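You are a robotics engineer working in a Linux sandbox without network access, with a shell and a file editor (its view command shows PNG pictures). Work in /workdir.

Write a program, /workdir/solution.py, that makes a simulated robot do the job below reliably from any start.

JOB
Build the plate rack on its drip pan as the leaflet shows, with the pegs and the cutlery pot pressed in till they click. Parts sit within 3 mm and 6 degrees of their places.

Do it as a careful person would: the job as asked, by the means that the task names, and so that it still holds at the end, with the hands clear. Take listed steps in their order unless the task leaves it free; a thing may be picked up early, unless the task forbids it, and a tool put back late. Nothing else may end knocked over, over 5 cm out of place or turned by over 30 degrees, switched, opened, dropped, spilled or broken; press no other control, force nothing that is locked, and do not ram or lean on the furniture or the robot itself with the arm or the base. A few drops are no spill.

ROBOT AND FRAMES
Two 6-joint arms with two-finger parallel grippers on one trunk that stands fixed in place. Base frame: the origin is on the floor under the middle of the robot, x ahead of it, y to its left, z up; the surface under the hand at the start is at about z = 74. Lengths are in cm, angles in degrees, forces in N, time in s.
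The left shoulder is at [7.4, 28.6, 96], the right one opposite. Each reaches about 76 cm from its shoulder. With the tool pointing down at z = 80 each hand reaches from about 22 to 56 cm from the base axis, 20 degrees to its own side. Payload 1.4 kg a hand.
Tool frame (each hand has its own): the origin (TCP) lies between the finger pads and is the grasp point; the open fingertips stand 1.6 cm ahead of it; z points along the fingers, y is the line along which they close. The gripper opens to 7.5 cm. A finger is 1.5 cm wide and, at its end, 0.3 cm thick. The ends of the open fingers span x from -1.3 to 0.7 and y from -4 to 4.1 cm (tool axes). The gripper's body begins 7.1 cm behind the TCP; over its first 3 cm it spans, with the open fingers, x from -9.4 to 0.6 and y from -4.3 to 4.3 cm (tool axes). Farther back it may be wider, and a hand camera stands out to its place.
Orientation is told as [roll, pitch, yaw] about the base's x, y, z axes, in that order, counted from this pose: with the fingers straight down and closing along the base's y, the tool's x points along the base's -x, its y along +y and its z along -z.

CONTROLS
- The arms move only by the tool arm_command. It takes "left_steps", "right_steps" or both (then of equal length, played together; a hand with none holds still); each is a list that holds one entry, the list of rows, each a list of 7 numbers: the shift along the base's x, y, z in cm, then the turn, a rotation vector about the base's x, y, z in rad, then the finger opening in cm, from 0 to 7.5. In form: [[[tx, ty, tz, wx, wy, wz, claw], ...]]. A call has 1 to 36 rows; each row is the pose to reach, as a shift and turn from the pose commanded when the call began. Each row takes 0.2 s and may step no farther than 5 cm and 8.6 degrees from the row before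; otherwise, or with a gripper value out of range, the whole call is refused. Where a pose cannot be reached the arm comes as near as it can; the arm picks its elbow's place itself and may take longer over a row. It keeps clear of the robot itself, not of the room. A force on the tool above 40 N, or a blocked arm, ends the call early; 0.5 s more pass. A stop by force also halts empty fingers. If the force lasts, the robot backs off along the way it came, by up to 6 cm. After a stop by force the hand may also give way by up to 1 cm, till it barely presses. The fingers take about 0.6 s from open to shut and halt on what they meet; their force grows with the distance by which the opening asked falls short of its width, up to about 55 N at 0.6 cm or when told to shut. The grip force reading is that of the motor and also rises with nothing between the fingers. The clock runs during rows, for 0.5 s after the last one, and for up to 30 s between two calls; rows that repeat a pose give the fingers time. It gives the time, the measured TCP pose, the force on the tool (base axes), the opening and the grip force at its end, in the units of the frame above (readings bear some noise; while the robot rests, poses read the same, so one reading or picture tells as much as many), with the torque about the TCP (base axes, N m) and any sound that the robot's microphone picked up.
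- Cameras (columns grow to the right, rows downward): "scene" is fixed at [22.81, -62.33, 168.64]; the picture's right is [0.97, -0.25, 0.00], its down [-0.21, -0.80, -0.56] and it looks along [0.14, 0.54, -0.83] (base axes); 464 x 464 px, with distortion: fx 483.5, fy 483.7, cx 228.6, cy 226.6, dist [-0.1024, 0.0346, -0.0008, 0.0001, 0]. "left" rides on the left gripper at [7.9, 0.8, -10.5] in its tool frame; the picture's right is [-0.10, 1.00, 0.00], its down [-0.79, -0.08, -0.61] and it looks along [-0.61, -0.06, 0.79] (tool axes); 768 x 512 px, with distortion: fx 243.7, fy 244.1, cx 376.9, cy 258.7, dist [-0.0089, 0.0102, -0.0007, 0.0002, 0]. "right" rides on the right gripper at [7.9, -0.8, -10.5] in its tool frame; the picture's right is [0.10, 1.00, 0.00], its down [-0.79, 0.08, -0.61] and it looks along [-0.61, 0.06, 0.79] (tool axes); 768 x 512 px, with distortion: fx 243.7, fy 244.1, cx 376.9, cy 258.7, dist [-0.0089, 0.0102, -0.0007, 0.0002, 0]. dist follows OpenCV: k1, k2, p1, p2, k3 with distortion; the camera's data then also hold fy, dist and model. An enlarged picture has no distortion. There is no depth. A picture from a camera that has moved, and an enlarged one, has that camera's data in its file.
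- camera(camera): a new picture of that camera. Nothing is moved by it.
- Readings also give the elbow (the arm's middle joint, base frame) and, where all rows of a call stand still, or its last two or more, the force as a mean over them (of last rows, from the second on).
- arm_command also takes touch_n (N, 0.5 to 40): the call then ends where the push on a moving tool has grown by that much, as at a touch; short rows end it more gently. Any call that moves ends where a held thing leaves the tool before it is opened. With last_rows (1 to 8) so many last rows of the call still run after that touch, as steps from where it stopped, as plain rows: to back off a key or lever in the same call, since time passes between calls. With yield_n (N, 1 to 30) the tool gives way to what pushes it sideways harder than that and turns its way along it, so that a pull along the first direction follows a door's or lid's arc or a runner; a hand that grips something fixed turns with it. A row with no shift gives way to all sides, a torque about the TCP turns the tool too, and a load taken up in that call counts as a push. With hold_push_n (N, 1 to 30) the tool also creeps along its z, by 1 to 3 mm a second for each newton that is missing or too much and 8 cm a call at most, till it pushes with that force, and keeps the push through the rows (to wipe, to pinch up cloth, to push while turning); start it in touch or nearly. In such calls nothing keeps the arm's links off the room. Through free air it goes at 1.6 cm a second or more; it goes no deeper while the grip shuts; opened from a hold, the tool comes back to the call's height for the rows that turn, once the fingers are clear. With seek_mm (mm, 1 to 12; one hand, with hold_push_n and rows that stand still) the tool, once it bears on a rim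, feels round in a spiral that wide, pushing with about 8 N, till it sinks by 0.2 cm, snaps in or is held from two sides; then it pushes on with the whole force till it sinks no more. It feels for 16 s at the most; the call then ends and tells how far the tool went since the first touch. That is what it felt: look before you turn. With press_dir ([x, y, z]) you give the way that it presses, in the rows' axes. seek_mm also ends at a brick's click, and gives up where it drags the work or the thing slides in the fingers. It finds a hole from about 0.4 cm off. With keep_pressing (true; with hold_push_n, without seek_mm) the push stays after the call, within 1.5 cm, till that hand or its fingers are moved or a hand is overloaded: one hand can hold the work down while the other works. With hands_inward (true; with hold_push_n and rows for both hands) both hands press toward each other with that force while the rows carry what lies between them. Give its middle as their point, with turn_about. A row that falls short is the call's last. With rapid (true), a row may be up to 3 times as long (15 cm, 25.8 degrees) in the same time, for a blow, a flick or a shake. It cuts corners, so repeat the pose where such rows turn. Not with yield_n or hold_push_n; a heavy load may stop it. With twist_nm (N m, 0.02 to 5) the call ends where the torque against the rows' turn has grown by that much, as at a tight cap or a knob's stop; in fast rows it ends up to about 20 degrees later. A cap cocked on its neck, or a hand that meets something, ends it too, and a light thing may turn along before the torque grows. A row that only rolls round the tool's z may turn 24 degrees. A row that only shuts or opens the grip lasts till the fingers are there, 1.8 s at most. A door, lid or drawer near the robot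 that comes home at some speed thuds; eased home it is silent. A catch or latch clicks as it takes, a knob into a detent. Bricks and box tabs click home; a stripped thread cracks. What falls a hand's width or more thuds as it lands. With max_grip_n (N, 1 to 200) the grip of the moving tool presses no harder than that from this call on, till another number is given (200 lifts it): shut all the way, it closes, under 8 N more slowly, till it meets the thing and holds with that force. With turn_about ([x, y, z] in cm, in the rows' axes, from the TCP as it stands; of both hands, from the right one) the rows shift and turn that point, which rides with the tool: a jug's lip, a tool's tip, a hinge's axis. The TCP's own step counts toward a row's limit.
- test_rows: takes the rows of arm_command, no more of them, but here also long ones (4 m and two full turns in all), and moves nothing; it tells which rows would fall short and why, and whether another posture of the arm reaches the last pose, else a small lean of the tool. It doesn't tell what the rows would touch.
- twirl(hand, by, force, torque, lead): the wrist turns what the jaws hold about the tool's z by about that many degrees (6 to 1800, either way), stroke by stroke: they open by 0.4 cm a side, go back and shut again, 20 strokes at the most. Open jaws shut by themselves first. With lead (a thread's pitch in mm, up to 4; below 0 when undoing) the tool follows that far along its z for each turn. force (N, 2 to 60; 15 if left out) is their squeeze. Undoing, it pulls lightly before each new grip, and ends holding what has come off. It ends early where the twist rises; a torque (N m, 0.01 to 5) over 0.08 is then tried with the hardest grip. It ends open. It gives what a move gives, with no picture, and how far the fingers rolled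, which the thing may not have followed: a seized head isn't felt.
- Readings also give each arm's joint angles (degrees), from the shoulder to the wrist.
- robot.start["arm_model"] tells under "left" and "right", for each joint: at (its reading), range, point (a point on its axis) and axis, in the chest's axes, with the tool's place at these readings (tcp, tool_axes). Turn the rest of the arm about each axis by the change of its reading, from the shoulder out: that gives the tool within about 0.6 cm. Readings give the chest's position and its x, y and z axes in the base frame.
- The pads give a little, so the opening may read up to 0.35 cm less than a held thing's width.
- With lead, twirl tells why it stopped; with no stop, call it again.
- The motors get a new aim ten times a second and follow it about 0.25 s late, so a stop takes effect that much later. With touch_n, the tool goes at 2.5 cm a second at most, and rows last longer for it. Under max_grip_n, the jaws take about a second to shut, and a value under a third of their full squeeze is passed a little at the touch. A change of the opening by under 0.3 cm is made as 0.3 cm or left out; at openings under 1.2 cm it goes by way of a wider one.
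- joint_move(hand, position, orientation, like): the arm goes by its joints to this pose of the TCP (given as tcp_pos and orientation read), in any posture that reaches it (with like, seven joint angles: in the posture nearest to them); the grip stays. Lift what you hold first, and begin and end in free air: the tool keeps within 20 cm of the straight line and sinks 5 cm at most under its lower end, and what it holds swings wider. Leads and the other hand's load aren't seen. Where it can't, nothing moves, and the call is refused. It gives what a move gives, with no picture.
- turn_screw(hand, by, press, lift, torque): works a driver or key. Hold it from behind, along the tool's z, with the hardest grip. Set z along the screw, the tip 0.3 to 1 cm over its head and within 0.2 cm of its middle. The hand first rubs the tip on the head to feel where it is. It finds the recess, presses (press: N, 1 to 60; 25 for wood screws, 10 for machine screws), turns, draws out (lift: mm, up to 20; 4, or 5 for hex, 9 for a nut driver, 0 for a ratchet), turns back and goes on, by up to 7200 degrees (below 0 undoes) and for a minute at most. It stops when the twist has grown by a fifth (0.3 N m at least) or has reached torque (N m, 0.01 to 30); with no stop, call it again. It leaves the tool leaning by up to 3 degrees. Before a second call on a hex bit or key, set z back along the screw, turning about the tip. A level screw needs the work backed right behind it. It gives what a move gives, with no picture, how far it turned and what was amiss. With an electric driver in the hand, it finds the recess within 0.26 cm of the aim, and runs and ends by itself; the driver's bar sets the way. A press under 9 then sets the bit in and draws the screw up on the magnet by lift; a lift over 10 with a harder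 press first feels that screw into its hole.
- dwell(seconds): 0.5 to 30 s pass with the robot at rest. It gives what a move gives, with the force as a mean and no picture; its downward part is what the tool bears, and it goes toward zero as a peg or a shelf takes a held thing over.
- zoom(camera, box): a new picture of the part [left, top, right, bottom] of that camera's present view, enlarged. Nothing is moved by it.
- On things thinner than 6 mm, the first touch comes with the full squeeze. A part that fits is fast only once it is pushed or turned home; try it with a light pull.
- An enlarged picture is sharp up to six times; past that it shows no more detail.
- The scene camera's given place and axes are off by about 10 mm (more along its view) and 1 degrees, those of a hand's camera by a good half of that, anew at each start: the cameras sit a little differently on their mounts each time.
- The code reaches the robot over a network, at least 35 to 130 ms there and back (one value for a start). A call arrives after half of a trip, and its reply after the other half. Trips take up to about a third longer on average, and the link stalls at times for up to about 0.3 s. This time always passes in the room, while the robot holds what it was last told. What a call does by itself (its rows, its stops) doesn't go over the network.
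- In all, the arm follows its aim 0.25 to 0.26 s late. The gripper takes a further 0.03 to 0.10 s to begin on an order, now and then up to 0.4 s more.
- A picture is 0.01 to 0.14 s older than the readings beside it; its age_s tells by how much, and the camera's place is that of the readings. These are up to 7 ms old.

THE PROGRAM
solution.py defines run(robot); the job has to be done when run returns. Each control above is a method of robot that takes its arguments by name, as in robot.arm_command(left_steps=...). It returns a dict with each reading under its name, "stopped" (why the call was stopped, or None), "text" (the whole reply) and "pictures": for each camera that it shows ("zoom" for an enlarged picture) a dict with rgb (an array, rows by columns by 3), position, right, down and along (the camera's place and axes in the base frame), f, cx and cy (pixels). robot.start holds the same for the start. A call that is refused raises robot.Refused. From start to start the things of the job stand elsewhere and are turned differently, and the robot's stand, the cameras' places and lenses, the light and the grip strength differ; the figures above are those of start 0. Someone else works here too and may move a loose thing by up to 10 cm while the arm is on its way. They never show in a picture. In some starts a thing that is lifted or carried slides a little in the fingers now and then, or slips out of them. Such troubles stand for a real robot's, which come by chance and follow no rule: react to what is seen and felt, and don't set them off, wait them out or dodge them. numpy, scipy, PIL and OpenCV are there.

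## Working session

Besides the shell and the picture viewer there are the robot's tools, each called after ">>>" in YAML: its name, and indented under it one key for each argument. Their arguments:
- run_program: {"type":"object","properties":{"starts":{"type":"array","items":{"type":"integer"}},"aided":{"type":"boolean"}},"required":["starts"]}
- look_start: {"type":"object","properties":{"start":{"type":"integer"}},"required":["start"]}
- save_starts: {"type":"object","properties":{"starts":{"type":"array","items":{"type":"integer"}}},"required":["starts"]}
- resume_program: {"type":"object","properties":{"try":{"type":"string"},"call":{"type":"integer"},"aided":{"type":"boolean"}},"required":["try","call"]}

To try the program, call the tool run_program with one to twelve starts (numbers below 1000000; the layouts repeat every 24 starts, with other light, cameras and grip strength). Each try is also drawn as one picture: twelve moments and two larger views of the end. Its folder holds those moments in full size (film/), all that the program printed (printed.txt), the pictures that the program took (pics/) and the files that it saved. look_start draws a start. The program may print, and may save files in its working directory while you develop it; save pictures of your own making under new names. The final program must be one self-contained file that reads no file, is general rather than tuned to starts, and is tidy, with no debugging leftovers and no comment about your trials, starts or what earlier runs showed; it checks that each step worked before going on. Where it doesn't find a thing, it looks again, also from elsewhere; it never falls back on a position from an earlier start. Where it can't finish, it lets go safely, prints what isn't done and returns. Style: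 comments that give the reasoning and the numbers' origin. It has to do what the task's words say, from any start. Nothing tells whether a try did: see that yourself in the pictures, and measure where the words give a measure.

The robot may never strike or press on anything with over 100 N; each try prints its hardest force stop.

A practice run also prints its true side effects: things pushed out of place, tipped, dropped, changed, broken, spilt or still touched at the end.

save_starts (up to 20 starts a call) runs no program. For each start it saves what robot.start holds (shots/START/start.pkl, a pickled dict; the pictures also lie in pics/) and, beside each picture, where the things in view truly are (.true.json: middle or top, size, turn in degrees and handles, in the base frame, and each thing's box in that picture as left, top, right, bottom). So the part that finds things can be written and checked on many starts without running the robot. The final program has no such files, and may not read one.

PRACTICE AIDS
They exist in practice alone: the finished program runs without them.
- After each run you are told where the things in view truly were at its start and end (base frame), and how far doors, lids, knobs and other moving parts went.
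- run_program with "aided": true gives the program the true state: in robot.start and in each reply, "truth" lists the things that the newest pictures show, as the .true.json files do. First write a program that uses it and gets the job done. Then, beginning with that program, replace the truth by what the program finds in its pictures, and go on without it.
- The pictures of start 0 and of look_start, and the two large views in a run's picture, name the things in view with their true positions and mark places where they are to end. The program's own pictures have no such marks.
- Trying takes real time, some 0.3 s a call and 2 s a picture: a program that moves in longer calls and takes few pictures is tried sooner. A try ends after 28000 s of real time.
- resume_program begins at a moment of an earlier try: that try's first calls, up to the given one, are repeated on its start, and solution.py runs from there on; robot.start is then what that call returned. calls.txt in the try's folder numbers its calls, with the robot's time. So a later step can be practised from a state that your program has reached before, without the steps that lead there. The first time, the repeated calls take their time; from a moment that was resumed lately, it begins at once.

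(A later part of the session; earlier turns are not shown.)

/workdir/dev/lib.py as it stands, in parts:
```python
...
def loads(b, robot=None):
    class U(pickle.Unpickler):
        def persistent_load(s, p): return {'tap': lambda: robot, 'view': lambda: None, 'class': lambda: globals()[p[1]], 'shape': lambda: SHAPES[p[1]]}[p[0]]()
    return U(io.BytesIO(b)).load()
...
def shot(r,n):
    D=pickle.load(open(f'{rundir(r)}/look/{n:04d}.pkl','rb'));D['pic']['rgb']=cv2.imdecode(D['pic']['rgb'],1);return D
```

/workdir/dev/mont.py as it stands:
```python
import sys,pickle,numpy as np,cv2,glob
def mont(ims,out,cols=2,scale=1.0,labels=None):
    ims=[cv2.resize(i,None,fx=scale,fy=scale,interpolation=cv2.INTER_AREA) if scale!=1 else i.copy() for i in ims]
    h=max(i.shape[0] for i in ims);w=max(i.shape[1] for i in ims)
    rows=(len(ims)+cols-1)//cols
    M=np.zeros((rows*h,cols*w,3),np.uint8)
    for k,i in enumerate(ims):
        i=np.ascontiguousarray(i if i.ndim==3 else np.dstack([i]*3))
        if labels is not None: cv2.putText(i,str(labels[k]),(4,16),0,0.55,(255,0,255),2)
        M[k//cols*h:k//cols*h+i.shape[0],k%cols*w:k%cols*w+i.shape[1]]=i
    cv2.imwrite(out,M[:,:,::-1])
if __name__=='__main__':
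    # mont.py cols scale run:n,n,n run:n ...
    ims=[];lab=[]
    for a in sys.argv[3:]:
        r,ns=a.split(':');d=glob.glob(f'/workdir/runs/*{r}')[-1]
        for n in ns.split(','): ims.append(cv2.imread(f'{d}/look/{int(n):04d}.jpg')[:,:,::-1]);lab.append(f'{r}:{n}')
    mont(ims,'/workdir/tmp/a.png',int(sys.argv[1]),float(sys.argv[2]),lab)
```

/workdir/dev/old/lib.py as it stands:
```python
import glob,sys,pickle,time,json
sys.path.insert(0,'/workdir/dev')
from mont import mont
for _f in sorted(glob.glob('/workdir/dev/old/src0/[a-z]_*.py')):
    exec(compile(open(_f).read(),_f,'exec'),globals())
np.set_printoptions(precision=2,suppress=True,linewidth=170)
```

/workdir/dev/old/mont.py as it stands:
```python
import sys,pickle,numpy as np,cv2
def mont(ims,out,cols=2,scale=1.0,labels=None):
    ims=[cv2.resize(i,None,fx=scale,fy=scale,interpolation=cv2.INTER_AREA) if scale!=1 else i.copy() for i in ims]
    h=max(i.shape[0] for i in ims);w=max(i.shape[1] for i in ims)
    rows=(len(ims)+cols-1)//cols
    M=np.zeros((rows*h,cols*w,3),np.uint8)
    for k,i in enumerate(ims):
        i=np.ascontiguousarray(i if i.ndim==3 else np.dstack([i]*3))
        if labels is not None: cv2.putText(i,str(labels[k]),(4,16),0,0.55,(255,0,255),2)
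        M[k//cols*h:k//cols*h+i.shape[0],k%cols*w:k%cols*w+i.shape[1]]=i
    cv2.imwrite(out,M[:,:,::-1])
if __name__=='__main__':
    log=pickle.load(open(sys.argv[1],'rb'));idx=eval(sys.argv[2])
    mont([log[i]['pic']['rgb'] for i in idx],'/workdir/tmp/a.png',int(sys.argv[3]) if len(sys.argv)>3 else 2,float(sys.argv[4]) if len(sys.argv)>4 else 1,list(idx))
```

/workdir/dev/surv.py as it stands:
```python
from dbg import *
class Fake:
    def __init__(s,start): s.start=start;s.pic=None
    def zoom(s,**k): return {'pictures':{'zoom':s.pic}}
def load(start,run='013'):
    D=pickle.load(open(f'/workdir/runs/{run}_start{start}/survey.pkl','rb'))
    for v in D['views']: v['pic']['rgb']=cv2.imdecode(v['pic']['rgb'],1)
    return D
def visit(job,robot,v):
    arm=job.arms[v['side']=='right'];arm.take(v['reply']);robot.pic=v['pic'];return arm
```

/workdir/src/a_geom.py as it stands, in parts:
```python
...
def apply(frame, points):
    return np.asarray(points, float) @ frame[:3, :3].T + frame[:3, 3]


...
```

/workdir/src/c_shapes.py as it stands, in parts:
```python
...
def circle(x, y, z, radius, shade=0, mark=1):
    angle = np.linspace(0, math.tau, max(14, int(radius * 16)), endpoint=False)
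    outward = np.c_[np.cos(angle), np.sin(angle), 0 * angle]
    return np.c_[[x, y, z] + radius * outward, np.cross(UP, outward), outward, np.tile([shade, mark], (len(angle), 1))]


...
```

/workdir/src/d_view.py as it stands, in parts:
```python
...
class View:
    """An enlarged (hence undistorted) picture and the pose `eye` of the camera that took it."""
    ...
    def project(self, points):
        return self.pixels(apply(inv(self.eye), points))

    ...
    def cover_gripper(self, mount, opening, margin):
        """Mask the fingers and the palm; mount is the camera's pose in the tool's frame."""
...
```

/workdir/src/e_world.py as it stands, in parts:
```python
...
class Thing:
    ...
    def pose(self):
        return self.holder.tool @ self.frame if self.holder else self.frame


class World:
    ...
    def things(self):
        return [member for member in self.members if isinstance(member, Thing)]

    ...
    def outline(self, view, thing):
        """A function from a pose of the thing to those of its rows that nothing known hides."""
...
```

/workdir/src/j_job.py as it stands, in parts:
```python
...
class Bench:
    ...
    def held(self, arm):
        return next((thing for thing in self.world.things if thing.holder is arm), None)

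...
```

```bash
cd /workdir; cat src/k_rack.py; cat dev/hooks.py dev/build.py dev/lib.py
```

```text
# ---------------------------------------------------------------------------------------------
# Building the rack
# ---------------------------------------------------------------------------------------------

HOVER = 0.45                                  # cm over the mouth at which a part is lined up
FORCES = (6, 10, 14, 17, 20, 24, 28, 32)      # N; the task gives 6 to 30 for a push fit
# Offsets (cm, along and across the view) for further tries at a hole; its chamfer catches 1.5 mm.
TRIES = [(0, 0), (0, 0), (0.17, 0), (-0.17, 0), (0, 0.17), (0, -0.17)]


class Place:
    """Where a part belongs, as a pose in the pan's frame, and the places that it rests on. It meets
    the mouth of its pocket or hole at `mouth` cm over its seat, with the given points of its own."""

    def __init__(self, name, kind, local, bases=()):
        self.name, self.kind, self.local, self.bases, self.thing = name, kind, local, bases, None
        self.pressed = len(bases) == 1
        self.mouth, self.points, self.within = [(LUG_HEIGHT, [(-8, 0, 0), (8, 0, 0)], 0.1), (TENON, [(0, 0, -TENON)], 0.06),
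                                                (PIN_HEIGHT, [(-PIN_HOLE_X, 0, 0), (PIN_HOLE_X, 0, 0)], 0.1)][len(bases)]


def leaflet_places(pan, stand):
    """The leaflet's steps 2 to 8 in order. In a row the far pegs go first, so none is reached over."""
    feet = [Place(f"{side} foot", "foot", pose((x, 0, PAN_FLOOR), yawed(90)))
            for side, x in (("left", -PIN_HOLE_X), ("right", PIN_HOLE_X))]
    rails = [Place(f"{row} rail", kind, pose((0, y, PAN_FLOOR + FOOT[2])), feet)
             for row, kind, y in zip(("back", "middle", "front"), ("plain rail", "plain rail", "green rail"), PIN_X[::-1])]
    pressed = []
    for rail, kind, holes in zip(rails + rails[2:], ("long peg", "long peg", "short peg", "pot"),
                                 (PEG_HOLE_X, PEG_HOLE_X, PEG_HOLE_X[:3], PEG_HOLE_X[3:])):
        row = [Place(f"{kind} in hole {PEG_HOLE_X.index(x) + 1} of the {rail.name}", kind, rail.local @ pose((x, 0, RAIL[2])), [rail])
               for x in holes]
        pressed += sorted(row, key=lambda place: -norm((pan @ place.local)[:3, 3] - stand))
    return feet + rails + pressed


class Job(Bench):
    def __init__(self, robot):
        super().__init__(robot)
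        self.slots, self.places = list(STAND_SLOTS), []

    # -- Where things are and where they go

    def gather(self):
        """Look the table over till all things whose places are unknown are found."""
        for _ in range(3):
            lost = [thing for thing in self.kit if thing not in self.world.things and thing not in self.pan.riders]
            if not lost:
                return
            views = self.survey()
            for thing in lost:
                before = thing.frame
                if find(self.world, thing, views) and thing is self.pan:
                    self.orient_pan(before)

    def orient_pan(self, before):
        """The pan looks the same both ways round. The green rail goes on the side of the arm that
        fetches the short pegs, or stays where it is, and what was built rides along."""
        ways = [self.pan.frame, self.pan.frame @ pose(rotation=yawed(180))]
        holes = [(x, PIN_X[0], 0) for x in PEG_HOLE_X[:3]]
        self.pan.frame = min(ways, key=lambda way: -way[:3, 0] @ before[:3, 0] if self.pan.riders
                             else norm(apply(way, holes) - self.arms[1].linkage.base).max())
        for rider in self.pan.riders:
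            self.world.spawn(rider, self.pan, inv(before) @ rider.frame, spread((0.12, 0.12, 0.02), 0.4))

    def goal(self, place, height=0.0):
        """The pose for a part at this height over its seat, going by the parts that it rests on."""
        asked = [base.thing.frame @ inv(base.local) @ place.local for base in place.bases] or [self.pan.frame @ place.local]
        frame = asked[0]
        if len(asked) == 2:
            left, right = (apply(frame, point) for frame, point in zip(asked, place.points))
            frame = pose((left + right) / 2, yawed(yaw_of(right - left)))
        return raised(aligned(frame, 2, UP), height)

    def offsets(self, place, thing):
        return apply(thing.pose, place.points) - apply(self.goal(place), place.points)

    # -- Getting a part into a hand that can fit it

    def finishing(self, place, grasps=None, without=None):
        """For each arm, the cost of fitting a part with each grasp."""
        how = HANDLING[place.kind]
        return {arm: stances(arm, self.room(without=without), place.kind, self.goal(place), how.grasps)[0] + how.fitting for arm in self.arms}

    def choose(self, place):
        """The arm, the part and the grasp that serve this place best."""
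        how = HANDLING[place.kind]
        stock = [(thing, thing.frame) for thing in self.world.things if thing.kind == place.kind and thing not in self.pan.riders]
        stock = stock or [(slot, self.stand.frame @ pose((*slot[1], COLLAR_TOP))) for slot in self.slots if slot[0] == place.kind]
        finish, options = self.finishing(place, without=stock[0][0] if len(stock) == 1 else None), []
        for arm, (source, frame) in itertools.product(self.arms, stock):
            costs, spins = stances(arm, self.room(), place.kind, frame, how.grasps)
            options += [(costs[k] + how.carrying[k], finish[arm][k], arm, source, spins[k] @ how.grasps[k])
                        for k in np.flatnonzero(np.isfinite(costs))]
        if not options:
            raise Failed(f"no hand can get at a {place.kind}")
        best = min(options, key=lambda option: option[0] + option[1])
        for again in (False, True):
            if best[0] + best[1] > (np.inf if again else 2 * HAND_OVER) or np.isinf(best[1]):
                for count, (cost, _, arm, source, grasp) in enumerate(sorted(options, key=lambda option: option[0])):
                    if count >= 8 and (again or count >= 30 or np.isfinite(best[1])) or again and np.isfinite(best[1]):
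                        break
                    rest = self.onward(arm, place.kind, grasp, finish, again)[0]
                    best = min(best, (cost, rest, arm, source, grasp), key=lambda option: option[0] + option[1])
        if np.isinf(best[1]):
            raise Failed(f"no grasp serves for the {place.name}")
        arm, source, grasp = best[2:]
        if not isinstance(source, Thing):
            self.slots.remove(source)
            self.stand.shape = stand_shape(self.slots)
            source = self.world.spawn(Thing(place.kind), self.stand, pose((*source[1], COLLAR_TOP)), spread(0.04, 1))
            self.kit.append(source)
        return arm, source, grasp

    def fetch(self, place):
        """A part for this place, held so that it can be fitted, and its frame turned to suit."""
        thing = next((thing for thing in self.world.things if thing.holder), None)
        if not thing:
            arm, thing, grasp = self.choose(place)
            self.pick(arm, thing, grasp)
        how = HANDLING[place.kind]
        for _ in range(3):
            grasp = inv(thing.frame)
            cost, spins = stances(thing.holder, self.room(), place.kind, self.goal(place), grasp[None], 0.5)
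            if np.isfinite(cost[0]) and how.fits(grasp):
                thing.frame = thing.frame @ inv(spins[0])
                return thing
            cost, meeting, theirs = self.onward(thing.holder, place.kind, grasp, self.finishing(place), True)
            if np.isinf(cost):
                break
            self.pass_over(thing, meeting, theirs)
        raise Failed(f"the {place.kind} cannot be brought to its place as it is held")

    # -- Fitting it

    def line_up(self, place, thing, aside):
        """Bring the part over the mouth, by sight."""
        arm, box = thing.holder, CLOSE if place.pressed else WIDE
        for _ in range(5):
            self.confirm(arm, box, thing)
            over = pose(aside) @ self.goal(place, place.mouth + HOVER)
            miss = apply(thing.pose, place.points) - apply(over, place.points)
            if norm(miss * [1, 1, 0.4]).max() < place.within:
                return
            arm.settle(over @ inv(thing.frame), apply(thing.frame, place.points), 0.7 * place.within)

    def lower(self, place, thing, aside):
        """Go down in small steps, steering till the mouth is passed, till the arm trails its aim by
        4 mm: that is 2 to 4 N. Tells whether the part went in."""
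        arm, lag = thing.holder, 0.0
        arm.aim = arm.read
        while lag < 0.4:
            height = self.offsets(place, thing)[:, 2].mean()
            if height < (0.7 if place.pressed else -0.15):
                break
            step, drop = np.zeros(6), 0.22 if height > place.mouth - 0.5 else 0.35
            if height > place.mouth:
                step = 0.6 * gap(pose(aside) @ self.goal(place, height) @ inv(thing.frame), arm.tool)
            step[2] = -drop
            arm.creep(step)
            lag = max(0.0, lag + drop - height + self.offsets(place, thing)[:, 2].mean())
        arm.unsettle(0.5, 2)
        self.confirm(arm, CLOSE if place.pressed else WIDE, thing)
        return self.offsets(place, thing)[:, 2].max() < (place.mouth - 0.17 if place.pressed else 0.25)

    def press(self, place, thing):
        """Push harder and harder, keeping the part upright over its hole, till it clicks."""
        arm = thing.holder
        try:
            for force in FORCES:
                if arm.clicks:
                    break
                height = self.offsets(place, thing)[0, 2]
                arm.push(self.goal(place, height) @ inv(thing.frame), force, thing.pose[:3, 3])
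                arm.unsettle(0.7, 2)
                self.world.loosen([thing], between_pads(thing, spread((0.1, 0.02, 0.1), (0.2, 2, 0.2))))
                self.look(arm, CLOSE)
        finally:
            height = 0 if arm.clicks else self.offsets(place, thing)[0, 2]
            arm.push(self.goal(place, height) @ inv(thing.frame), 0, thing.pose[:3, 3])

    def let_go(self, thing):
        arm = thing.holder
        self.world.hand_over(thing, None)
        self.world.loosen([thing], spread(0.12, 1))
        arm.grip(HANDLING[thing.kind].opening)
        arm.unsettle(0, 1.5)
        arm.line(backed(arm.tool, BACK))

    def fit(self, place, thing):
        arm, held = thing.holder, inv(thing.frame)
        inward = unit((arm.linkage.base - self.goal(place)[:3, 3]) * [1, 1, 0])
        above = [pose(back * inward) @ self.goal(place, up) @ held for up, back in ((7, 0), (7, 3), (6, 6), (4.5, 2))]
        start = self.first_free(arm, above, 1.5)
        self.travel(arm, self.goal(place, LIFT) @ held if start is None else start)
        self.confirm(arm, WIDE, thing, self.pan)
        arm.clicks = 0
        for along, across in TRIES:
            aside = yawed(yaw_of(thing.pose[:3, 3] - arm.eye[:3, 3])) @ [along, across, 0]
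            self.travel(arm, self.goal(place, place.mouth + HOVER + 0.2) @ inv(thing.frame), 1.5)
            self.line_up(place, thing, aside)
            if self.lower(place, thing, aside):
                break
            arm.line(raised(arm.tool, 2.2))
            self.world.loosen([thing], between_pads(thing, spread((0.1, 0.02, 0.1), (0.2, 1, 0.2))))
            self.confirm(arm, WIDE, thing)
        else:
            raise Failed(f"the {place.name} does not go in")
        if place.pressed:
            self.press(place, thing)
        self.let_go(thing)
        self.world.loosen([self.pan, *self.pan.riders], spread((0.04, 0.04, 0), (0, 0, 0.15)))
        for rider in self.pan.riders:
            self.world.loosen([rider], spread((0.03, 0.03, 0.01), 0.1))
        if arm.clicks and place.pressed:
            return self.fasten(place, thing)
        self.confirm(arm, WIDE, thing)
        miss = self.offsets(place, thing)
        if abs(miss[:, 2]).max() > 0.22 or norm(miss).max() > 0.4:
            raise Failed(f"the {place.name} is not seated")
        if place.pressed:
            return self.fasten(place, thing)
        self.world.assume(thing, self.goal(place), spread((0.15, 0.15, 0.03), (0.3, 0.1, 0.8)), self.pan)
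        self.pan.riders.append(thing)
        place.thing = thing

    def fasten(self, place, thing):
        """A part that has clicked in is one piece with its rail."""
        rail = place.bases[0]
        self.world.forget(thing)
        self.kit.remove(thing)
        rail.thing.shape = rail.thing.shape.bearing(thing.shape, *(inv(rail.local) @ place.local)[:3, 3])
        place.thing = thing

    # -- The whole

    def recover(self, trouble):
        """Get the hands clear, and give up on the places of what has gone missing or left a hand."""
        lost = list(getattr(trouble, "things", ()))
        for arm in self.arms:
            load = self.held(arm)
            if load and not HANDLING[load.kind].fills(arm.width):
                lost.append(load)
            elif load:
                lost = [thing for thing in lost if thing is not load]
                self.world.loosen([load], between_pads(load, 4 * SLIDE))
                arm.line(raised(arm.tool, LIFT))
        for thing in dict.fromkeys(lost + (self.pan.riders if self.pan in lost else [])):
            self.world.forget(thing)
        for arm in self.arms:
            if not self.held(arm) and arm.opening < 1:
                arm.grip(min(FULL_OPEN, arm.width + 2))
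            if not self.held(arm):
                arm.line(backed(arm.tool, BACK / 2))

    def build(self):
        self.gather()
        self.places = self.places or leaflet_places(self.pan.frame, self.arms[1].linkage.base)
        for place in [place for place in self.places if not place.thing]:
            for _ in range(4):
                try:
                    self.gather()
                    self.fit(place, self.fetch(place))
                    break
                except Failed as trouble:
                    print(f"{place.name}: {trouble}; trying again")
                    self.recover(trouble)
            else:
                raise Failed(f"the {place.name} could not be fitted")
        for arm in self.arms:
            self.park(arm)


def run(robot):
    job = Job(robot)
    try:
        job.build()
    except Failed as trouble:
        print("Not done:", trouble)


# ======================================================================= development hooks
import os, re, copy, traceback, pickle, time, io
np.set_printoptions(precision=2, suppress=True, linewidth=170)
LOG = open('log.txt', 'w'); CALLS = []
def say(*a): print(*a, file=LOG, flush=True)
def deg(s): return s * [1, 1, 1, 57.3, 57.3, 57.3]
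class Tap:
    def __init__(s, r, n=0): s.r = r; s.start = r.start; s.Refused = r.Refused; s.n = n; s.truth = r.start.get('truth'); s.t = 0
    def __getattr__(s, name):
        def call(**k):
            out = getattr(s.r, name)(**k); s.n += 1; s.truth = out.get('truth') or s.truth; s.t = out.get('t', s.t)
            CALLS.append((name, k, {a: b for a, b in out.items() if a != 'pictures'}))
            for p in (out.get('pictures') or {}).values(): s.pic = p
            snd = [l for l in out['text'].split('\n') if re.search('sound|heard|click|thud|short|slid|slip|reach', l)]
            if out.get('stopped') or snd: say(f'  [{s.n}] STOP/SOUND', out.get('stopped'), snd)
            return out
        return call
class Pk(pickle.Pickler):
    def persistent_id(s, o):
        if isinstance(o, Tap): return ('tap',)
        if isinstance(o, View): return ('view',)
        if isinstance(o, type) and globals().get(o.__name__) is o and o.__module__ == Thing.__module__: return ('class', o.__name__)
        if isinstance(o, Shape):
            for k, v in SHAPES.items():
                if v is o: return ('shape', k)
def dumps(o):
    f = io.BytesIO(); Pk(f, 2).dump(o); return f.getvalue()
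def loads(b, robot=None):
    class U(pickle.Unpickler):
        def persistent_load(s, p): return {'tap': lambda: robot, 'view': lambda: None, 'class': lambda: globals()[p[1]], 'shape': lambda: SHAPES[p[1]]}[p[0]]()
    return U(io.BytesIO(b)).load()
def draw(world, view, things=None):
    im = view.rgb.copy()
    for t in things or world.things:
        rows = world.outline(view, t)(t.pose)
        for p in view.project(apply(t.pose, rows[:, :3])): cv2.circle(im, tuple(int(x) for x in np.round(p * 4)), 3, (255, 0, 0) if t.holder else (0, 0, 255), -1, cv2.LINE_AA, 2)
    return im
def brief(x):
    if isinstance(x, Arm): return x.side
    if isinstance(x, Thing): return x.kind
    if isinstance(x, Place): return x.name
    if isinstance(x, np.ndarray) and x.shape == (4, 4): return f'{x[:3, 3].round(1)}z{x[:3, 2].round(2)}'
    if isinstance(x, tuple): return '(' + ' '.join(map(brief, x)) + ')'
    if isinstance(x, (dict, list)): return '..'
    return str(x)
def install(tap):
    os.makedirs('look', exist_ok=True); os.makedirs('snap', exist_ok=True); look = Bench.look; see = World.see; line = []
    def see2(self, thing, view, astray=None):
        ok = see(self, thing, view, astray); f = thing.last_fit
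        if f: line.append(f'{thing.kind[:2]}{"*" if thing.holder else ""}{"+" if ok else "-"}{f.support*100:.0f}/{f.marks*100:.0f}:{norm(f.step[:3]):.2f}')
        return ok
    def look2(self, arm, *a, **k):
        del line[:]; pre = dumps(self); out = look(self, arm, *a, **k); n = tap.n
        say(f'  [{n}] look {arm.side[0]}', ' '.join(line))
        cv2.imwrite(f'look/{n:04d}.jpg', draw(self.world, self.view)[:, :, ::-1], [1, 88])
        pic = dict(tap.pic); pic['rgb'] = cv2.imencode('.jpg', pic['rgb'], [1, 96])[1]
        pickle.dump(dict(pre=pre, post=dumps(self), pic=pic, side=arm.side, truth=tap.truth, args=dumps((a, k))), open(f'look/{n:04d}.pkl', 'wb'))
        return out
    Bench.look = look2; World.see = see2
    def trace(cls, name, snap=False, after=None):
        old = getattr(cls, name)
        def new(self, *a, **k):
            say(f'[{tap.n}] t{tap.t:.0f} {name}', *map(brief, a)); t0 = time.process_time()
            if snap:
                open(f'snap/{tap.n:04d}_{name}.pkl', 'wb').write(dumps(self)); pickle.dump(CALLS, open('calls.pkl', 'wb'))
            out = old(self, *a, **k); dt = time.process_time() - t0
            if out is not None or after: say(f'   {name} ->', brief(out), after(self, *a) if after else '', f'cpu {dt:.0f}' if dt > 5 else '')
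            return out
        setattr(cls, name, new)
    off = lambda self, place, thing, *a: str(self.offsets(place, thing).round(2).tolist()) + f' tilt {angle_between(thing.pose[:3, 2], UP):.1f} F {thing.holder.force if thing.holder else ""}'
    trace(Job, 'fetch', True); trace(Job, 'fit', True, off); trace(Job, 'choose'); trace(Job, 'recover', True); trace(Bench, 'survey', True)
    trace(Bench, 'pick', False, lambda self, arm, thing, grasp: f'inhand {deg(gap(inv(thing.frame), grasp))} w {arm.width}')
    trace(Bench, 'pass_over', True, lambda self, thing, m, grasp: f'inhand {deg(gap(inv(thing.frame), grasp))} w {thing.holder.width}')
    for name in 'line_up', 'lower', 'press': trace(Job, name, False, off)
    push = Arm.push
    def push2(self, tool, force, through):
        push(self, tool, force, through); say(f'  [{tap.n}] push {force} miss {deg(gap(self.tool, tool))} F {self.force}')
    Arm.push = push2
    settle = Arm.settle
    def settle2(self, tool, points, within, *a):
        m = lambda: norm(apply(tool, points) - apply(self.tool, points)).max(); m0, n0 = m(), tap.n
        settle(self, tool, points, within, *a); say(f'  [{tap.n}] settle {m0:.2f} -> {m():.2f} in {tap.n - n0} (want {within:.2f})')
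    Arm.settle = settle2
    old_find = find
    def find2(world, thing, views):
        t0 = time.process_time(); ok = old_find(world, thing, views); say('  find', thing.kind, ok, brief(thing.frame), f'yaw {yaw_of(thing.frame[:, 0]):.0f}' if ok else '', f'cpu {time.process_time() - t0:.0f}'); return ok
    globals()['find'] = find2
real_run = run
def run(robot):
    tap = Tap(robot, int(os.path.basename(RESUME)[:4]) if RESUME else 0); install(tap)
    try:
        if RESUME:
            job = loads(open(RESUME, 'rb').read(), tap); Job.__new__ = lambda cls, *a: job if a else object.__new__(cls); Job.__init__ = lambda *a: None
        real_run(tap)
    except Exception:
        say(traceback.format_exc()); print(traceback.format_exc()[-700:])
    pickle.dump(CALLS, open('calls.pkl', 'wb')); print('end', tap.n, 'calls', round(tap.t), 's')
import sys,glob
src=''.join(open(f).read() for f in sorted(glob.glob('/workdir/src/[a-z]_*.py')))
mode=sys.argv[1]
if mode!='final':
    src+=open('/workdir/dev/hooks.py').read()+f'RESUME={(glob.glob(sys.argv[2])[0] if len(sys.argv)>2 else None)!r}\n'
open('/workdir/solution.py','w').write(src);compile(src,'s','exec');print(mode,len(src.splitlines()),'lines')
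import glob,sys,pickle,time,json,io,os
sys.path.insert(0,'/workdir/dev')
from mont import mont
for _f in sorted(glob.glob('/workdir/src/[a-z]_*.py')):
    exec(compile(open(_f).read(),_f,'exec'),globals())
np.set_printoptions(precision=2,suppress=True,linewidth=190)
def loads(b, robot=None):
    class U(pickle.Unpickler):
        def persistent_load(s, p): return {'tap': lambda: robot, 'view': lambda: None, 'class': lambda: globals()[p[1]], 'shape': lambda: SHAPES[p[1]]}[p[0]]()
    return U(io.BytesIO(b)).load()
def rundir(r): return sorted(glob.glob(f'/workdir/runs/*{r}'))[-1]
def shot(r,n):
    D=pickle.load(open(f'{rundir(r)}/look/{n:04d}.pkl','rb'));D['pic']['rgb']=cv2.imdecode(D['pic']['rgb'],1);return D
```

View /workdir/start0/pics/000_scene.png

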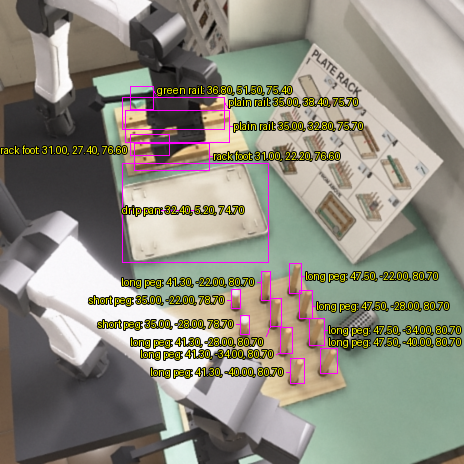

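```bash
cd /workdir; ls runs; cat dev/dbg.py dev/mont.py dev/calls.py dev/layouts.py; sed -n '/^\[12[5-9][0-9]\]/,$p' runs/014_start1/log.txt | sed -E 's/(pa|st|pl|fo|gr|po)\+[0-9]+\/[0-9]+:[0-9.]+ ?//g' | head -90
```

```text
002_start1
003_start0
004_start0
005_start1
005_start5
006_start0
006_start1
006_start2
006_start4
006_start8
006_start9
007_start8
008_start8
009_start4
010_start1
011_start1
012_start1
013_start0
013_start1
013_start10
013_start11
013_start2
013_start3
013_start4
013_start5
013_start6
013_start7
013_start8
013_start9
014_start1
014_start2
014_start4
015_start1
015_start2
015_start4
from lib import *
def draw(world,view,things=None):
    im=view.rgb.copy()
    for t in things or world.things:
        rows=world.outline(view,t)(t.pose)
        for p in view.project(apply(t.pose,rows[:,:3])): cv2.circle(im,tuple(int(x) for x in np.round(p*4)),3,(255,0,0) if t.holder else (0,0,255),-1,cv2.LINE_AA,2)
    return im
def truth_things(truth):
    out=[];pegs=[]
    for t in truth:
        n=t['name'];c=np.array(t['centre']);k={'drip pan':'pan','rack foot':'foot'}.get(n,n)
        if 'peg' in k: pegs.append((k,c,t['yaw']));continue
        h={'pan':.7,'foot':1.85}.get(k,.9)
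        out.append((k,pose(c-[0,0,h],yawed(t['yaw']+(90 if k=='foot' else 0))),t['tilt']))
    L=np.array([c for k,c,_ in pegs if k=='long peg'])
    if len(L)==8:
        u=np.linalg.svd(L[:,:2]-L[:,:2].mean(0))[2][0];u=u*-np.sign(u[1]);R=yawed(yaw_of(u))
        out.append(('stand',pose(np.r_[L[:,:2].mean(0),74]-R@[0,9.375,0],R),0))
    return out
def deg(s): return s*[1,1,1,57.3,57.3,57.3]
import sys,pickle,numpy as np,cv2,glob
def mont(ims,out,cols=2,scale=1.0,labels=None):
    ims=[cv2.resize(i,None,fx=scale,fy=scale,interpolation=cv2.INTER_AREA) if scale!=1 else i.copy() for i in ims]
    h=max(i.shape[0] for i in ims);w=max(i.shape[1] for i in ims)
    rows=(len(ims)+cols-1)//cols
    M=np.zeros((rows*h,cols*w,3),np.uint8)
    for k,i in enumerate(ims):
        i=np.ascontiguousarray(i if i.ndim==3 else np.dstack([i]*3))
        if labels is not None: cv2.putText(i,str(labels[k]),(4,16),0,0.55,(255,0,255),2)
        M[k//cols*h:k//cols*h+i.shape[0],k%cols*w:k%cols*w+i.shape[1]]=i
    cv2.imwrite(out,M[:,:,::-1])
if __name__=='__main__':
    # mont.py cols scale run:n,n,n run:n ...
    ims=[];lab=[]
    for a in sys.argv[3:]:
        r,ns=a.split(':');d=glob.glob(f'/workdir/runs/*{r}')[-1]
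        for n in ns.split(','): ims.append(cv2.imread(f'{d}/look/{int(n):04d}.jpg')[:,:,::-1]);lab.append(f'{r}:{n}')
    mont(ims,'/workdir/tmp/a.png',int(sys.argv[1]),float(sys.argv[2]),lab)
from dbg import *
ST=pickle.load(open('/workdir/shots/1/start.pkl','rb'))
LK={s:Linkage(ST['arm_model'][s],np.array([0,0,96.])) for s in('left','right')}
def rp(r,s): return pose(r[s+'_tcp_pos'],Rotation.from_euler('xyz',r[s+'_orientation'],degrees=True).as_matrix()@FINGERS_DOWN)
def trace(run):
    start=pickle.load(open(f'/workdir/shots/{int(run.split("start")[1])%24}/start.pkl','rb'))
    C=pickle.load(open(rundir(run)+'/calls.pkl','rb'));aim={s:rp(start,s) for s in LK};out=[]
    for n,(name,k,r) in enumerate(C,1):
        if name!='arm_command': continue
        s='left' if 'left_steps' in k else 'right';rows=k[s+'_steps'][0];aim[s]=nudged(aim[s],np.array(rows[-1][:6]))
        if r['stopped']: aim[s]=rp(r,s)
        q=LK[s].joints(rp(r,s));F=np.r_[r.get(s+'_mean force') or r[s+'_ft_force'],np.array(r[s+'_torque'])*100]
        out.append(dict(n=n,s=s,q=q,qc=LK[s].joints(aim[s]),F=F,tau=LK[s].jacobian(q).T@F/100,rows=len(rows),r=r,step=np.array(rows[-1][:6])))
    return out
if __name__=='__main__':
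    T=trace(sys.argv[1]);a,b=map(int,sys.argv[2:4]);D=np.degrees
    for p,t in zip(T,T[1:]):
        if a<=t['n']<=b and p['s']==t['s']:
            f=lambda v:' '.join(f'{x:5.2f}' for x in v)
            print(t['n'],t['rows'],'dcmd',f(D(t['qc']-p['qc'])),'| dq',f(D(t['q']-p['q'])),'| lag',f(D(t['qc']-t['q'])))
    t=[t for t in T if t['n']>=a][0];print(D(t['q']),LK[t['s']].weight_torques(t['q']))
from surv import *
class Sim:
    """perfect kinematic robot"""
    def __init__(s,start):
        s.start=start;s.T={k:pose(start[k+'_tcp_pos'],Rotation.from_euler('xyz',start[k+'_orientation'],degrees=True).as_matrix()@FINGERS_DOWN) for k in('left','right')};s.w={'left':7.5,'right':7.5};s.rows=0;s.holdw=1
    def arm_command(s,**k):
        for side in s.T:
            if side+'_steps' in k:
                rows=np.array(k[side+'_steps'][0]);P=[pose()]+[pose(r[:3],turn(r[3:6])) for r in rows];s.rows+=len(rows)+2.5
                for a,b in zip(P,P[1:]): g=gap(b,a);assert norm(g[:3])<5 and norm(g[3:])<.15,g
                assert len(rows)<=36
                s.T[side]=nudged(s.T[side],rows[-1,:6]);s.w[side]=max(rows[-1,6],s.holdw)
        out={'text':'','stopped':None}
        for side,T in s.T.items():
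            out.update({side+'_tcp_pos':T[:3,3],side+'_orientation':Rotation.from_matrix(T[:3,:3]@FINGERS_DOWN).as_euler('xyz',degrees=True),side+'_grip_width':s.w[side],side+'_ft_force':[0,0,0]})
        return out
def desc(g): return f'x{g[0,3]:.0f}z{g[2,3]:.1f}l{math.degrees(math.acos(-g[2,2])):.0f}'
class Dry(Job):
    def gather(s): pass
    def look(s,arm,box,watched=(),fingers=False): arm.given_mount=pose((7.9,0,-10.5));s.view=None;arm.robot.rows+=6;return s.world.things
    def close_on(s,arm,thing,grasp):
        arm.robot.holdw=max(HANDLING[thing.kind].widths)-.1;s.log.append(f'{thing.kind[0]}:{arm.side[0].upper()}{desc(grasp)}');super().close_on(arm,thing,grasp)
    def press(s,place,thing): thing.holder.line(s.goal(place)@inv(thing.frame));thing.holder.clicks=1
    def lower(s,place,thing,aside): thing.holder.line(s.goal(place)@inv(thing.frame));return True
    def pass_over(s,*a): s.log.append('=>');super().pass_over(*a)
    def recover(s,t): s.log.append(f'TROUBLE {t}');raise t
World.reverse_if_better=lambda *a:False
def layout(s,rng=None):
    D=load(s);job=Dry(Sim(D['start']));job.log=[];w=job.world;tr=truth_things(D['truth'])
    T=pickle.load(open(f'/workdir/tmp/pot{s}.pkl','rb'))[0];T=aligned(T,2,unit(T[:3,2]*[1,1,0]));T[2,3]=76.9+.8*(s not in(0,2,3,4));tr.append(('pot',T,0))
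    for t in job.kit:
        i=[k for k,_,_ in tr].index(t.kind);t.frame=tr.pop(i)[1]
        if t.kind in('foot','plain rail','green rail'): t.frame[2,3]=max(t.frame[2,3],74)
        w.enter(t,spread(.1,.5))
    if rng is not None:
        shift=pose((*rng.uniform(-4,4,2),0))
        for t in job.kit: t.frame=shift@t.frame
        pot=job.kit[-1]
        for _ in range(200):
            c=apply(job.stand.frame,(*rng.uniform([-35,-15],[22,25]),0));F=pose((*c[:2],77.7),yawed(rng.uniform(0,360)))@pose((-4.2,0,0),turn([0,math.pi/2,0]))
            if 22<c[0]<60 and c[1]>-55 and job.room(without=pot).distance(apply(F,np.linspace((0,0,1),(0,0,7.4),6))).min()>2.85: pot.frame=F;break
        g=job.kit[2]
        if rng.random()<.4: g.frame=g.frame@pose(rotation=yawed(180))
    job.orient_pan(None)
    return job
if __name__=='__main__':
    for s in map(int,sys.argv[1:]):
        job=layout(s%12,np.random.default_rng(s) if s>11 else None);t0=time.time()
        try: job.build()
        except Failed as e: job.log.append(f'FAILED {e}')
        f=lambda T,k=0:f'({T[0,3]:.0f},{T[1,3]:.0f},{yaw_of(T[:,k]):.0f})'
        print(s,f(job.pan.frame),' '.join(x for i,x in enumerate(job.log) if x[0] not in 'ls' or int(x[-2:].replace('l',''))>45),'cpu',round(time.time()-t0),'t',round(job.arms[0].robot.rows*.2),flush=True)
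[1280] t1887 fetch long peg in hole 4 of the back rail
   fetch -> long peg  
[1280] t1887 fit long peg in hole 4 of the back rail long peg
  [1282] look r lo*+71/58:0.01
[1283] t1900 line_up long peg in hole 4 of the back rail long peg [0. 0. 0.]
  [1284] look r lo*+60/44:0.04
  [1287] settle 0.24 -> 0.21 in 3 (want 0.04)
  [1288] look r lo*+62/48:0.03
  [1291] settle 0.21 -> 0.19 in 3 (want 0.04)
  [1292] look r lo*+56/38:0.02
  [1295] settle 0.23 -> 0.23 in 3 (want 0.04)
  [1296] look r lo*+61/44:0.02
  [1299] settle 0.31 -> 0.12 in 3 (want 0.04)
  [1300] look r lo*+57/38:0.02
  [1303] settle 0.19 -> 0.17 in 3 (want 0.04)
   line_up -> None [[0.09, 0.09, 1.76]] tilt 0.5 F [3.  3.4 0. ] 
[1303] t1921 lower long peg in hole 4 of the back rail long peg [0. 0. 0.]
  [1311] look r lo*+58/35:0.03
   lower -> True [[0.06, -0.02, 0.79]] tilt 0.4 F [1.8 0.4 5.8] 
[1311] t1930 press long peg in hole 4 of the back rail long peg
  [1312] push 6 miss [ 0.06  0.13  0.08  0.06 -0.23  0.13] F [2.3 2.3 8.8]
  [1313] look r lo*+59/36:0.07
  [1314] push 10 miss [ 0.12  0.17  0.02  0.03 -0.24  0.22] F [-1.1 -3.1  9.2]
  [1315] look r lo*+58/37:0.13
  [1316] push 14 miss [ 0.07  0.04  0.03 -0.09  0.04  0.15] F [-1.3 -2.1 12.7]
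  [1317] look r lo*+53/36:0.19
  [1318] push 17 miss [-0.04  0.03  0.03 -0.14  0.08  0.15] F [ 1.5  0.2 18. ]
  [1319] look r lo*+54/38:0.08
  [1320] push 20 miss [-0.12 -0.18 -0.05 -0.59  0.33  0.01] F [-0.5 -0.9 19.5]
  [1321] look r lo*+57/43:0.04
  [1322] push 24 miss [-0.23 -0.21 -0.18 -0.61  0.58 -0.18] F [-0.1 -0.9 23.1]
  [1323] look r lo*+56/42:0.08
  [1324] push 28 miss [-0.13 -0.21 -0.37 -0.91  0.9  -0.24] F [-0.7 -0.5 25.1]
  [1325] look r lo*+57/44:0.06
  [1326] push 32 miss [-0.24 -0.18 -0.29 -0.83  0.8  -0.25] F [ 0.6  0.8 33.8]
  [1327] look r pl-40/17:0.07 fo-19/19:0.10 pl-25/10:0.13 lo*+60/42:0.03
  [1328] push 0 miss [ 0.06 -0.04  0.42 -0.59  0.27 -0.24] F [-3.7 -3.5  5.4]
   press -> None [[0.02, -0.13, 1.35]] tilt 0.7 F [-3.7 -3.5  5.4] 
  [1331] look r lo-22/45:0.18
[1331] t1951 recover the long peg did not show where expected
[1333] t1955 survey
  [1336] look l po-34/27:0.13 
  [1338] look l po-41/37:0.20 
  [1340] look l po-25/20:0.03 
  [1342] look l 
  [1344] look l po-24/28:0.04 
  [1346] look l 
  [1348] look l 
  [1350] look l 
  [1352] look r 
  [1354] look r po-30/19:0.02 
  [1356] look r po-36/23:0.03 
  [1358] look r 
  [1360] look r lo+45/40:0.09
  [1362] look r po-44/28:0.03 lo+68/34:0.07
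  [1364] look r po-32/18:0.02 
  [1366] look r po-42/12:0.09 lo-40/23:0.07
  [1368] look r lo-37/25:0.04
  [1370] look r 
   survey -> ..  cpu 5
  find long peg False [ 67.  -23.3  75.1]z[-0.93 -0.36  0.  ]  cpu 5
  find long peg False [ 67.  -23.3  75.1]z[-0.93 -0.36  0.  ]  cpu 5
[1370] t2010 survey
  [1372] look l po-26/23:0.05 
  [1374] look l po-28/28:0.10 
  [1376] look l po-25/25:0.03 
  [1378] look l 
  [1380] look l po-24/25:0.04 
  [1382] look l 
  [1384] look l 
  [1386] look l 
  [1388] look r 
  [1390] look r po-28/19:0.02 
  [1392] look r po-34/23:0.02 
  [1394] look r 
  [1396] look r lo+45/41:0.06
  [1398] look r po-42/25:0.03 lo+73/37:0.02
  [1400] look r po-31/15:0.02 
  [1402] look r po-44/13:0.09 lo-40/22:0.06
  [1404] look r lo-37/25:0.08
  [1406] look r 
   survey -> ..  cpu 6
  find long peg False [ 67.  -23.3  75.1]z[-0.93 -0.36  0.  ]  cpu 5
  find long peg False [ 67.  -23.3  75.1]z[-0.93 -0.36  0.  ]  cpu 4
[1406] t2069 survey
  [1408] look l po-23/23:0.02 
  [1410] look l po-24/25:0.06 
  [1412] look l po-28/29:0.02 
  [1414] look l 
  [1416] look l po-22/29:0.01 
```

```bash
cd /workdir; cat > tmp/crop.py <<'E'
import sys;sys.path.insert(0,'/workdir/dev')
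from dbg import *
# crop.py run n,n,n  [half] [scale] : crops around the held thing's bottom, raw + outline
run=sys.argv[1];ims=[];lab=[];half=int(sys.argv[3]) if len(sys.argv)>3 else 60;sc=float(sys.argv[4]) if len(sys.argv)>4 else 3
for n in map(int,sys.argv[2].split(',')):
    D=shot(run,n);job=loads(D['post']);arm=[a for a in job.arms if a.side==D['side']][0]
    v=View(D['pic'],arm.eye);v.arm=arm;v.cover_gripper(arm.mount,arm.width,.2)
    t=job.held(arm) or job.world.things[-1];c=v.project(t.pose[:3,3]).astype(int)
    M=np.float32([[sc,0,-(c[0]-half)*sc+(sc-1)/2],[0,sc,-(c[1]-half)*sc+(sc-1)/2]])
    raw=cv2.warpAffine(v.rgb,M,(int(2*half*sc),)*2,flags=cv2.INTER_CUBIC);o=raw.copy()
    for th in job.world.things:
        rows=job.world.outline(v,th)(th.pose)
        for p in v.project(apply(th.pose,rows[:,:3])): cv2.circle(o,tuple(int(x) for x in np.round(M@np.r_[p,1])),1,(255,0,0) if th.holder else (0,0,255),-1)
    ims+=[raw,o];lab+=[n,'']
ims=ims[::2]+ims[1::2];lab=lab[::2]+lab[1::2]
mont(ims,'/workdir/tmp/a.png',len(ims)//2,1,lab)
E
python tmp/crop.py 014_start1 1300,1311,1319,1327 50 3.6; grep -n "press ->\|lower ->\|SOUND" runs/014_start*/log.txt | cut -c1-150 | tail -70
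```

```text
runs/014_start1/log.txt:58:   lower -> False [[0.2, 0.05, 0.25], [0.2, 0.03, 0.45]] tilt 0.7 F [-2.9 -0.4 13.1] 
runs/014_start1/log.txt:74:   lower -> True [[-0.02, -0.0, 0.1], [-0.02, -0.02, 0.04]] tilt 0.2 F [-2.1  1.1  7.7] 
runs/014_start1/log.txt:104:   lower -> True [[0.04, -0.02, 0.05], [0.04, -0.03, -0.0]] tilt 0.2 F [ 1.8 -0.2  4.9] 
runs/014_start1/log.txt:127:   lower -> True [[0.04, 0.09, 0.09], [-0.0, 0.09, 0.02]] tilt 0.2 F [-3.2  1.2  9.8] 
runs/014_start1/log.txt:181:   lower -> True [[-0.01, -0.02, 0.04], [0.01, -0.02, 0.09]] tilt 0.1 F [ 0.1  0.  10.4] 
runs/014_start1/log.txt:206:   lower -> True [[-0.01, 0.04, 0.05], [-0.02, 0.04, 0.03]] tilt 0.1 F [-3.3  2.  23.8] 
runs/014_start1/log.txt:231:   lower -> True [[0.08, -0.01, 0.62]] tilt 0.2 F [-1.2  0.7  3.9] 
runs/014_start1/log.txt:241:  [318] STOP/SOUND None ['heard: snap']
runs/014_start1/log.txt:245:   press -> None [[-0.02, -0.04, 0.0]] tilt 0.3 F [ 1.6 -0.3 -0.8] 
runs/014_start1/log.txt:415:   lower -> True [[0.01, -0.01, 0.67]] tilt 0.5 F [2.5 2.6 3. ] 
runs/014_start1/log.txt:423:  [596] STOP/SOUND None ['heard: snap']
runs/014_start1/log.txt:427:   press -> None [[-0.1, -0.05, -0.24]] tilt 0.3 F [-0.5 -0.3 -1.9] 
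runs/014_start1/log.txt:602:   lower -> True [[-0.07, 0.49, 0.89]] tilt 0.8 F [1.2 2.  4.1] 
runs/014_start1/log.txt:610:  [886] STOP/SOUND None ['heard: snap']
runs/014_start1/log.txt:614:   press -> None [[0.02, 0.19, -0.18]] tilt 0.2 F [ 0.1  0.6 -3. ] 
runs/014_start1/log.txt:872:   lower -> True [[0.06, -0.02, 0.79]] tilt 0.4 F [1.8 0.4 5.8] 
runs/014_start1/log.txt:891:   press -> None [[0.02, -0.13, 1.35]] tilt 0.7 F [-3.7 -3.5  5.4] 
runs/014_start2/log.txt:51:   lower -> False [[-0.07, -0.06, 0.7], [-0.07, -0.06, 0.61]] tilt 0.4 F [-3.1  1.1  7.6] 
runs/014_start2/log.txt:60:   lower -> False [[-0.02, -0.07, 0.64], [-0.02, -0.08, 0.62]] tilt 0.1 F [-3.5  0.9 13.9] 
runs/014_start2/log.txt:69:   lower -> False [[0.24, -0.01, 0.45], [0.24, -0.02, 0.56]] tilt 0.4 F [-3.1  0.7  6.3] 
runs/014_start2/log.txt:85:   lower -> False [[-0.23, -0.05, 0.72], [-0.23, -0.02, 0.63]] tilt 0.3 F [-1.2  0.7 13.5] 
runs/014_start2/log.txt:96:   lower -> True [[-0.04, 0.15, 0.09], [-0.04, 0.16, 0.07]] tilt 0.3 F [-0.7  0.3  8.3] 
runs/014_start2/log.txt:117:   lower -> False [[-0.15, 0.03, 0.55], [-0.15, 0.06, 0.04]] tilt 1.8 F [ 3.4 -2.4  7.8] 
runs/014_start2/log.txt:133:   lower -> True [[0.06, -0.08, -0.02], [0.06, -0.09, -0.03]] tilt 0.1 F [-0.4  0.1  3.9] 
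runs/014_start2/log.txt:163:   lower -> False [[0.01, 0.02, 1.0], [0.09, 0.02, 0.97]] tilt 0.1 F [-0.9 -0.3  0.9] 
runs/014_start2/log.txt:176:   lower -> False [[0.06, -0.03, 1.53], [0.11, -0.03, 1.49]] tilt 0.2 F [0.  0.1 0.4] 
runs/014_start2/log.txt:189:   lower -> False [[0.17, -0.28, 1.58], [0.14, -0.28, 1.54]] tilt 0.4 F [ 4.4 -2.1  3.6] 
runs/014_start2/log.txt:200:   lower -> True [[0.11, 0.05, 0.06], [0.1, 0.05, 0.06]] tilt 0.2 F [-1.1  0.8  3.6] 
runs/014_start2/log.txt:223:   lower -> True [[0.08, 0.04, 0.15], [0.08, 0.04, 0.03]] tilt 0.3 F [ 0.9 -0.4  9.6] 
runs/014_start2/log.txt:250:   lower -> True [[0.05, 0.0, 0.11], [0.05, 0.0, 0.04]] tilt 0.2 F [-0.8 -0.2 10. ] 
runs/014_start2/log.txt:275:   lower -> True [[0.02, -0.01, 0.79]] tilt 0.3 F [-1.2  0.6  3.5] 
runs/014_start2/log.txt:285:  [383] STOP/SOUND None ['heard: snap']
runs/014_start2/log.txt:289:   press -> None [[-0.24, 0.12, -0.11]] tilt 0.4 F [ 0.5 -0.3 -1.5] 
runs/014_start2/log.txt:318:   lower -> False [[0.28, -0.15, 1.2]] tilt 0.2 F [-4.5 -4.4  0.5] 
runs/014_start2/log.txt:334:   lower -> False [[-0.09, 0.31, 1.94]] tilt 0.4 F [1.1 0.6 0.5] 
runs/014_start2/log.txt:350:   lower -> False [[0.15, 0.22, 1.33]] tilt 0.1 F [-0.1 -1.   5.1] 
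runs/014_start2/log.txt:366:   lower -> False [[-0.06, -0.22, 1.61]] tilt 0.5 F [3.1 2.6 4.4] 
runs/014_start2/log.txt:382:   lower -> False [[-0.17, 0.53, 1.29]] tilt 0.6 F [-3.1 -3.2  7.4] 
runs/014_start2/log.txt:398:   lower -> False [[0.57, 0.02, 1.42]] tilt 0.5 F [2.  1.3 1.7] 
runs/014_start2/log.txt:419:   lower -> True [[-0.01, -0.05, 0.59]] tilt 0.3 F [-4.  -3.8  3.5] 
runs/014_start2/log.txt:425:  [597] STOP/SOUND None ['heard: snap']
runs/014_start2/log.txt:429:   press -> None [[0.09, 0.26, 0.13]] tilt 0.5 F [-0.4 -2.1  1.4] 
runs/014_start2/log.txt:458:   lower -> False [[-0.53, -0.58, 1.45]] tilt 10.1 F [1.1 0.9 9.6] 
runs/014_start2/log.txt:474:   lower -> True [[-0.06, -0.03, 0.58]] tilt 0.3 F [1.3 0.3 7.4] 
runs/014_start2/log.txt:480:  [673] STOP/SOUND None ['heard: snap']
runs/014_start2/log.txt:484:   press -> None [[0.01, 0.09, -0.0]] tilt 0.1 F [4.6 4.4 1.4] 
runs/014_start2/log.txt:582:   lower -> False [[0.07, -0.04, 1.25]] tilt 0.3 F [-3.4 -1.1  2.3] 
runs/014_start2/log.txt:598:   lower -> False [[0.09, 0.06, 1.4]] tilt 0.2 F [-0.3  0.8  0.8] 
runs/014_start2/log.txt:611:   lower -> False [[0.3, 0.12, 1.26]] tilt 0.3 F [1.2 1.9 6.3] 
runs/014_start2/log.txt:627:   lower -> False [[-0.04, -0.11, 1.23]] tilt 0.2 F [-0.9  0.1  0.8] 
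runs/014_start2/log.txt:643:   lower -> False [[-0.23, -0.01, 1.26]] tilt 0.2 F [-3.2 -2.1  6.2] 
runs/014_start2/log.txt:659:   lower -> False [[0.12, -0.12, 1.24]] tilt 0.3 F [1.1 0.8 7. ] 
runs/014_start4/log.txt:53:   lower -> True [[0.05, 0.07, -0.08], [0.05, 0.1, -0.01]] tilt 0.3 F [ 2.3 -0.6 14.9] 
runs/014_start4/log.txt:110:   lower -> False [[-0.17, 0.04, 0.58], [-0.17, -0.05, 0.08]] tilt 1.9 F [-2.9  2.6  7.4] 
runs/014_start4/log.txt:123:   lower -> True [[0.02, -0.01, 0.01], [0.02, -0.0, 0.02]] tilt 0.1 F [-3.3  2.5  5.2] 
runs/014_start4/log.txt:148:   lower -> True [[0.05, 0.04, 0.17], [0.07, 0.05, 0.07]] tilt 0.2 F [ 0.2 -0.2  1.1] 
runs/014_start4/log.txt:173:   lower -> True [[0.02, -0.05, -0.0], [0.05, -0.04, 0.01]] tilt 0.5 F [-2.   0.1  8.4] 
runs/014_start4/log.txt:198:   lower -> True [[0.0, 0.02, 0.04], [0.03, 0.02, 0.05]] tilt 0.0 F [ 0.5  0.  14.5] 
runs/014_start4/log.txt:228:   lower -> True [[0.0, 0.01, 0.52]] tilt 0.0 F [-1.2 -0.6  5.2] 
runs/014_start4/log.txt:236:  [320] STOP/SOUND None ['heard: snap']
runs/014_start4/log.txt:240:   press -> None [[0.08, -0.06, -0.07]] tilt 0.2 F [ 5.5 -0.8  0.8] 
```

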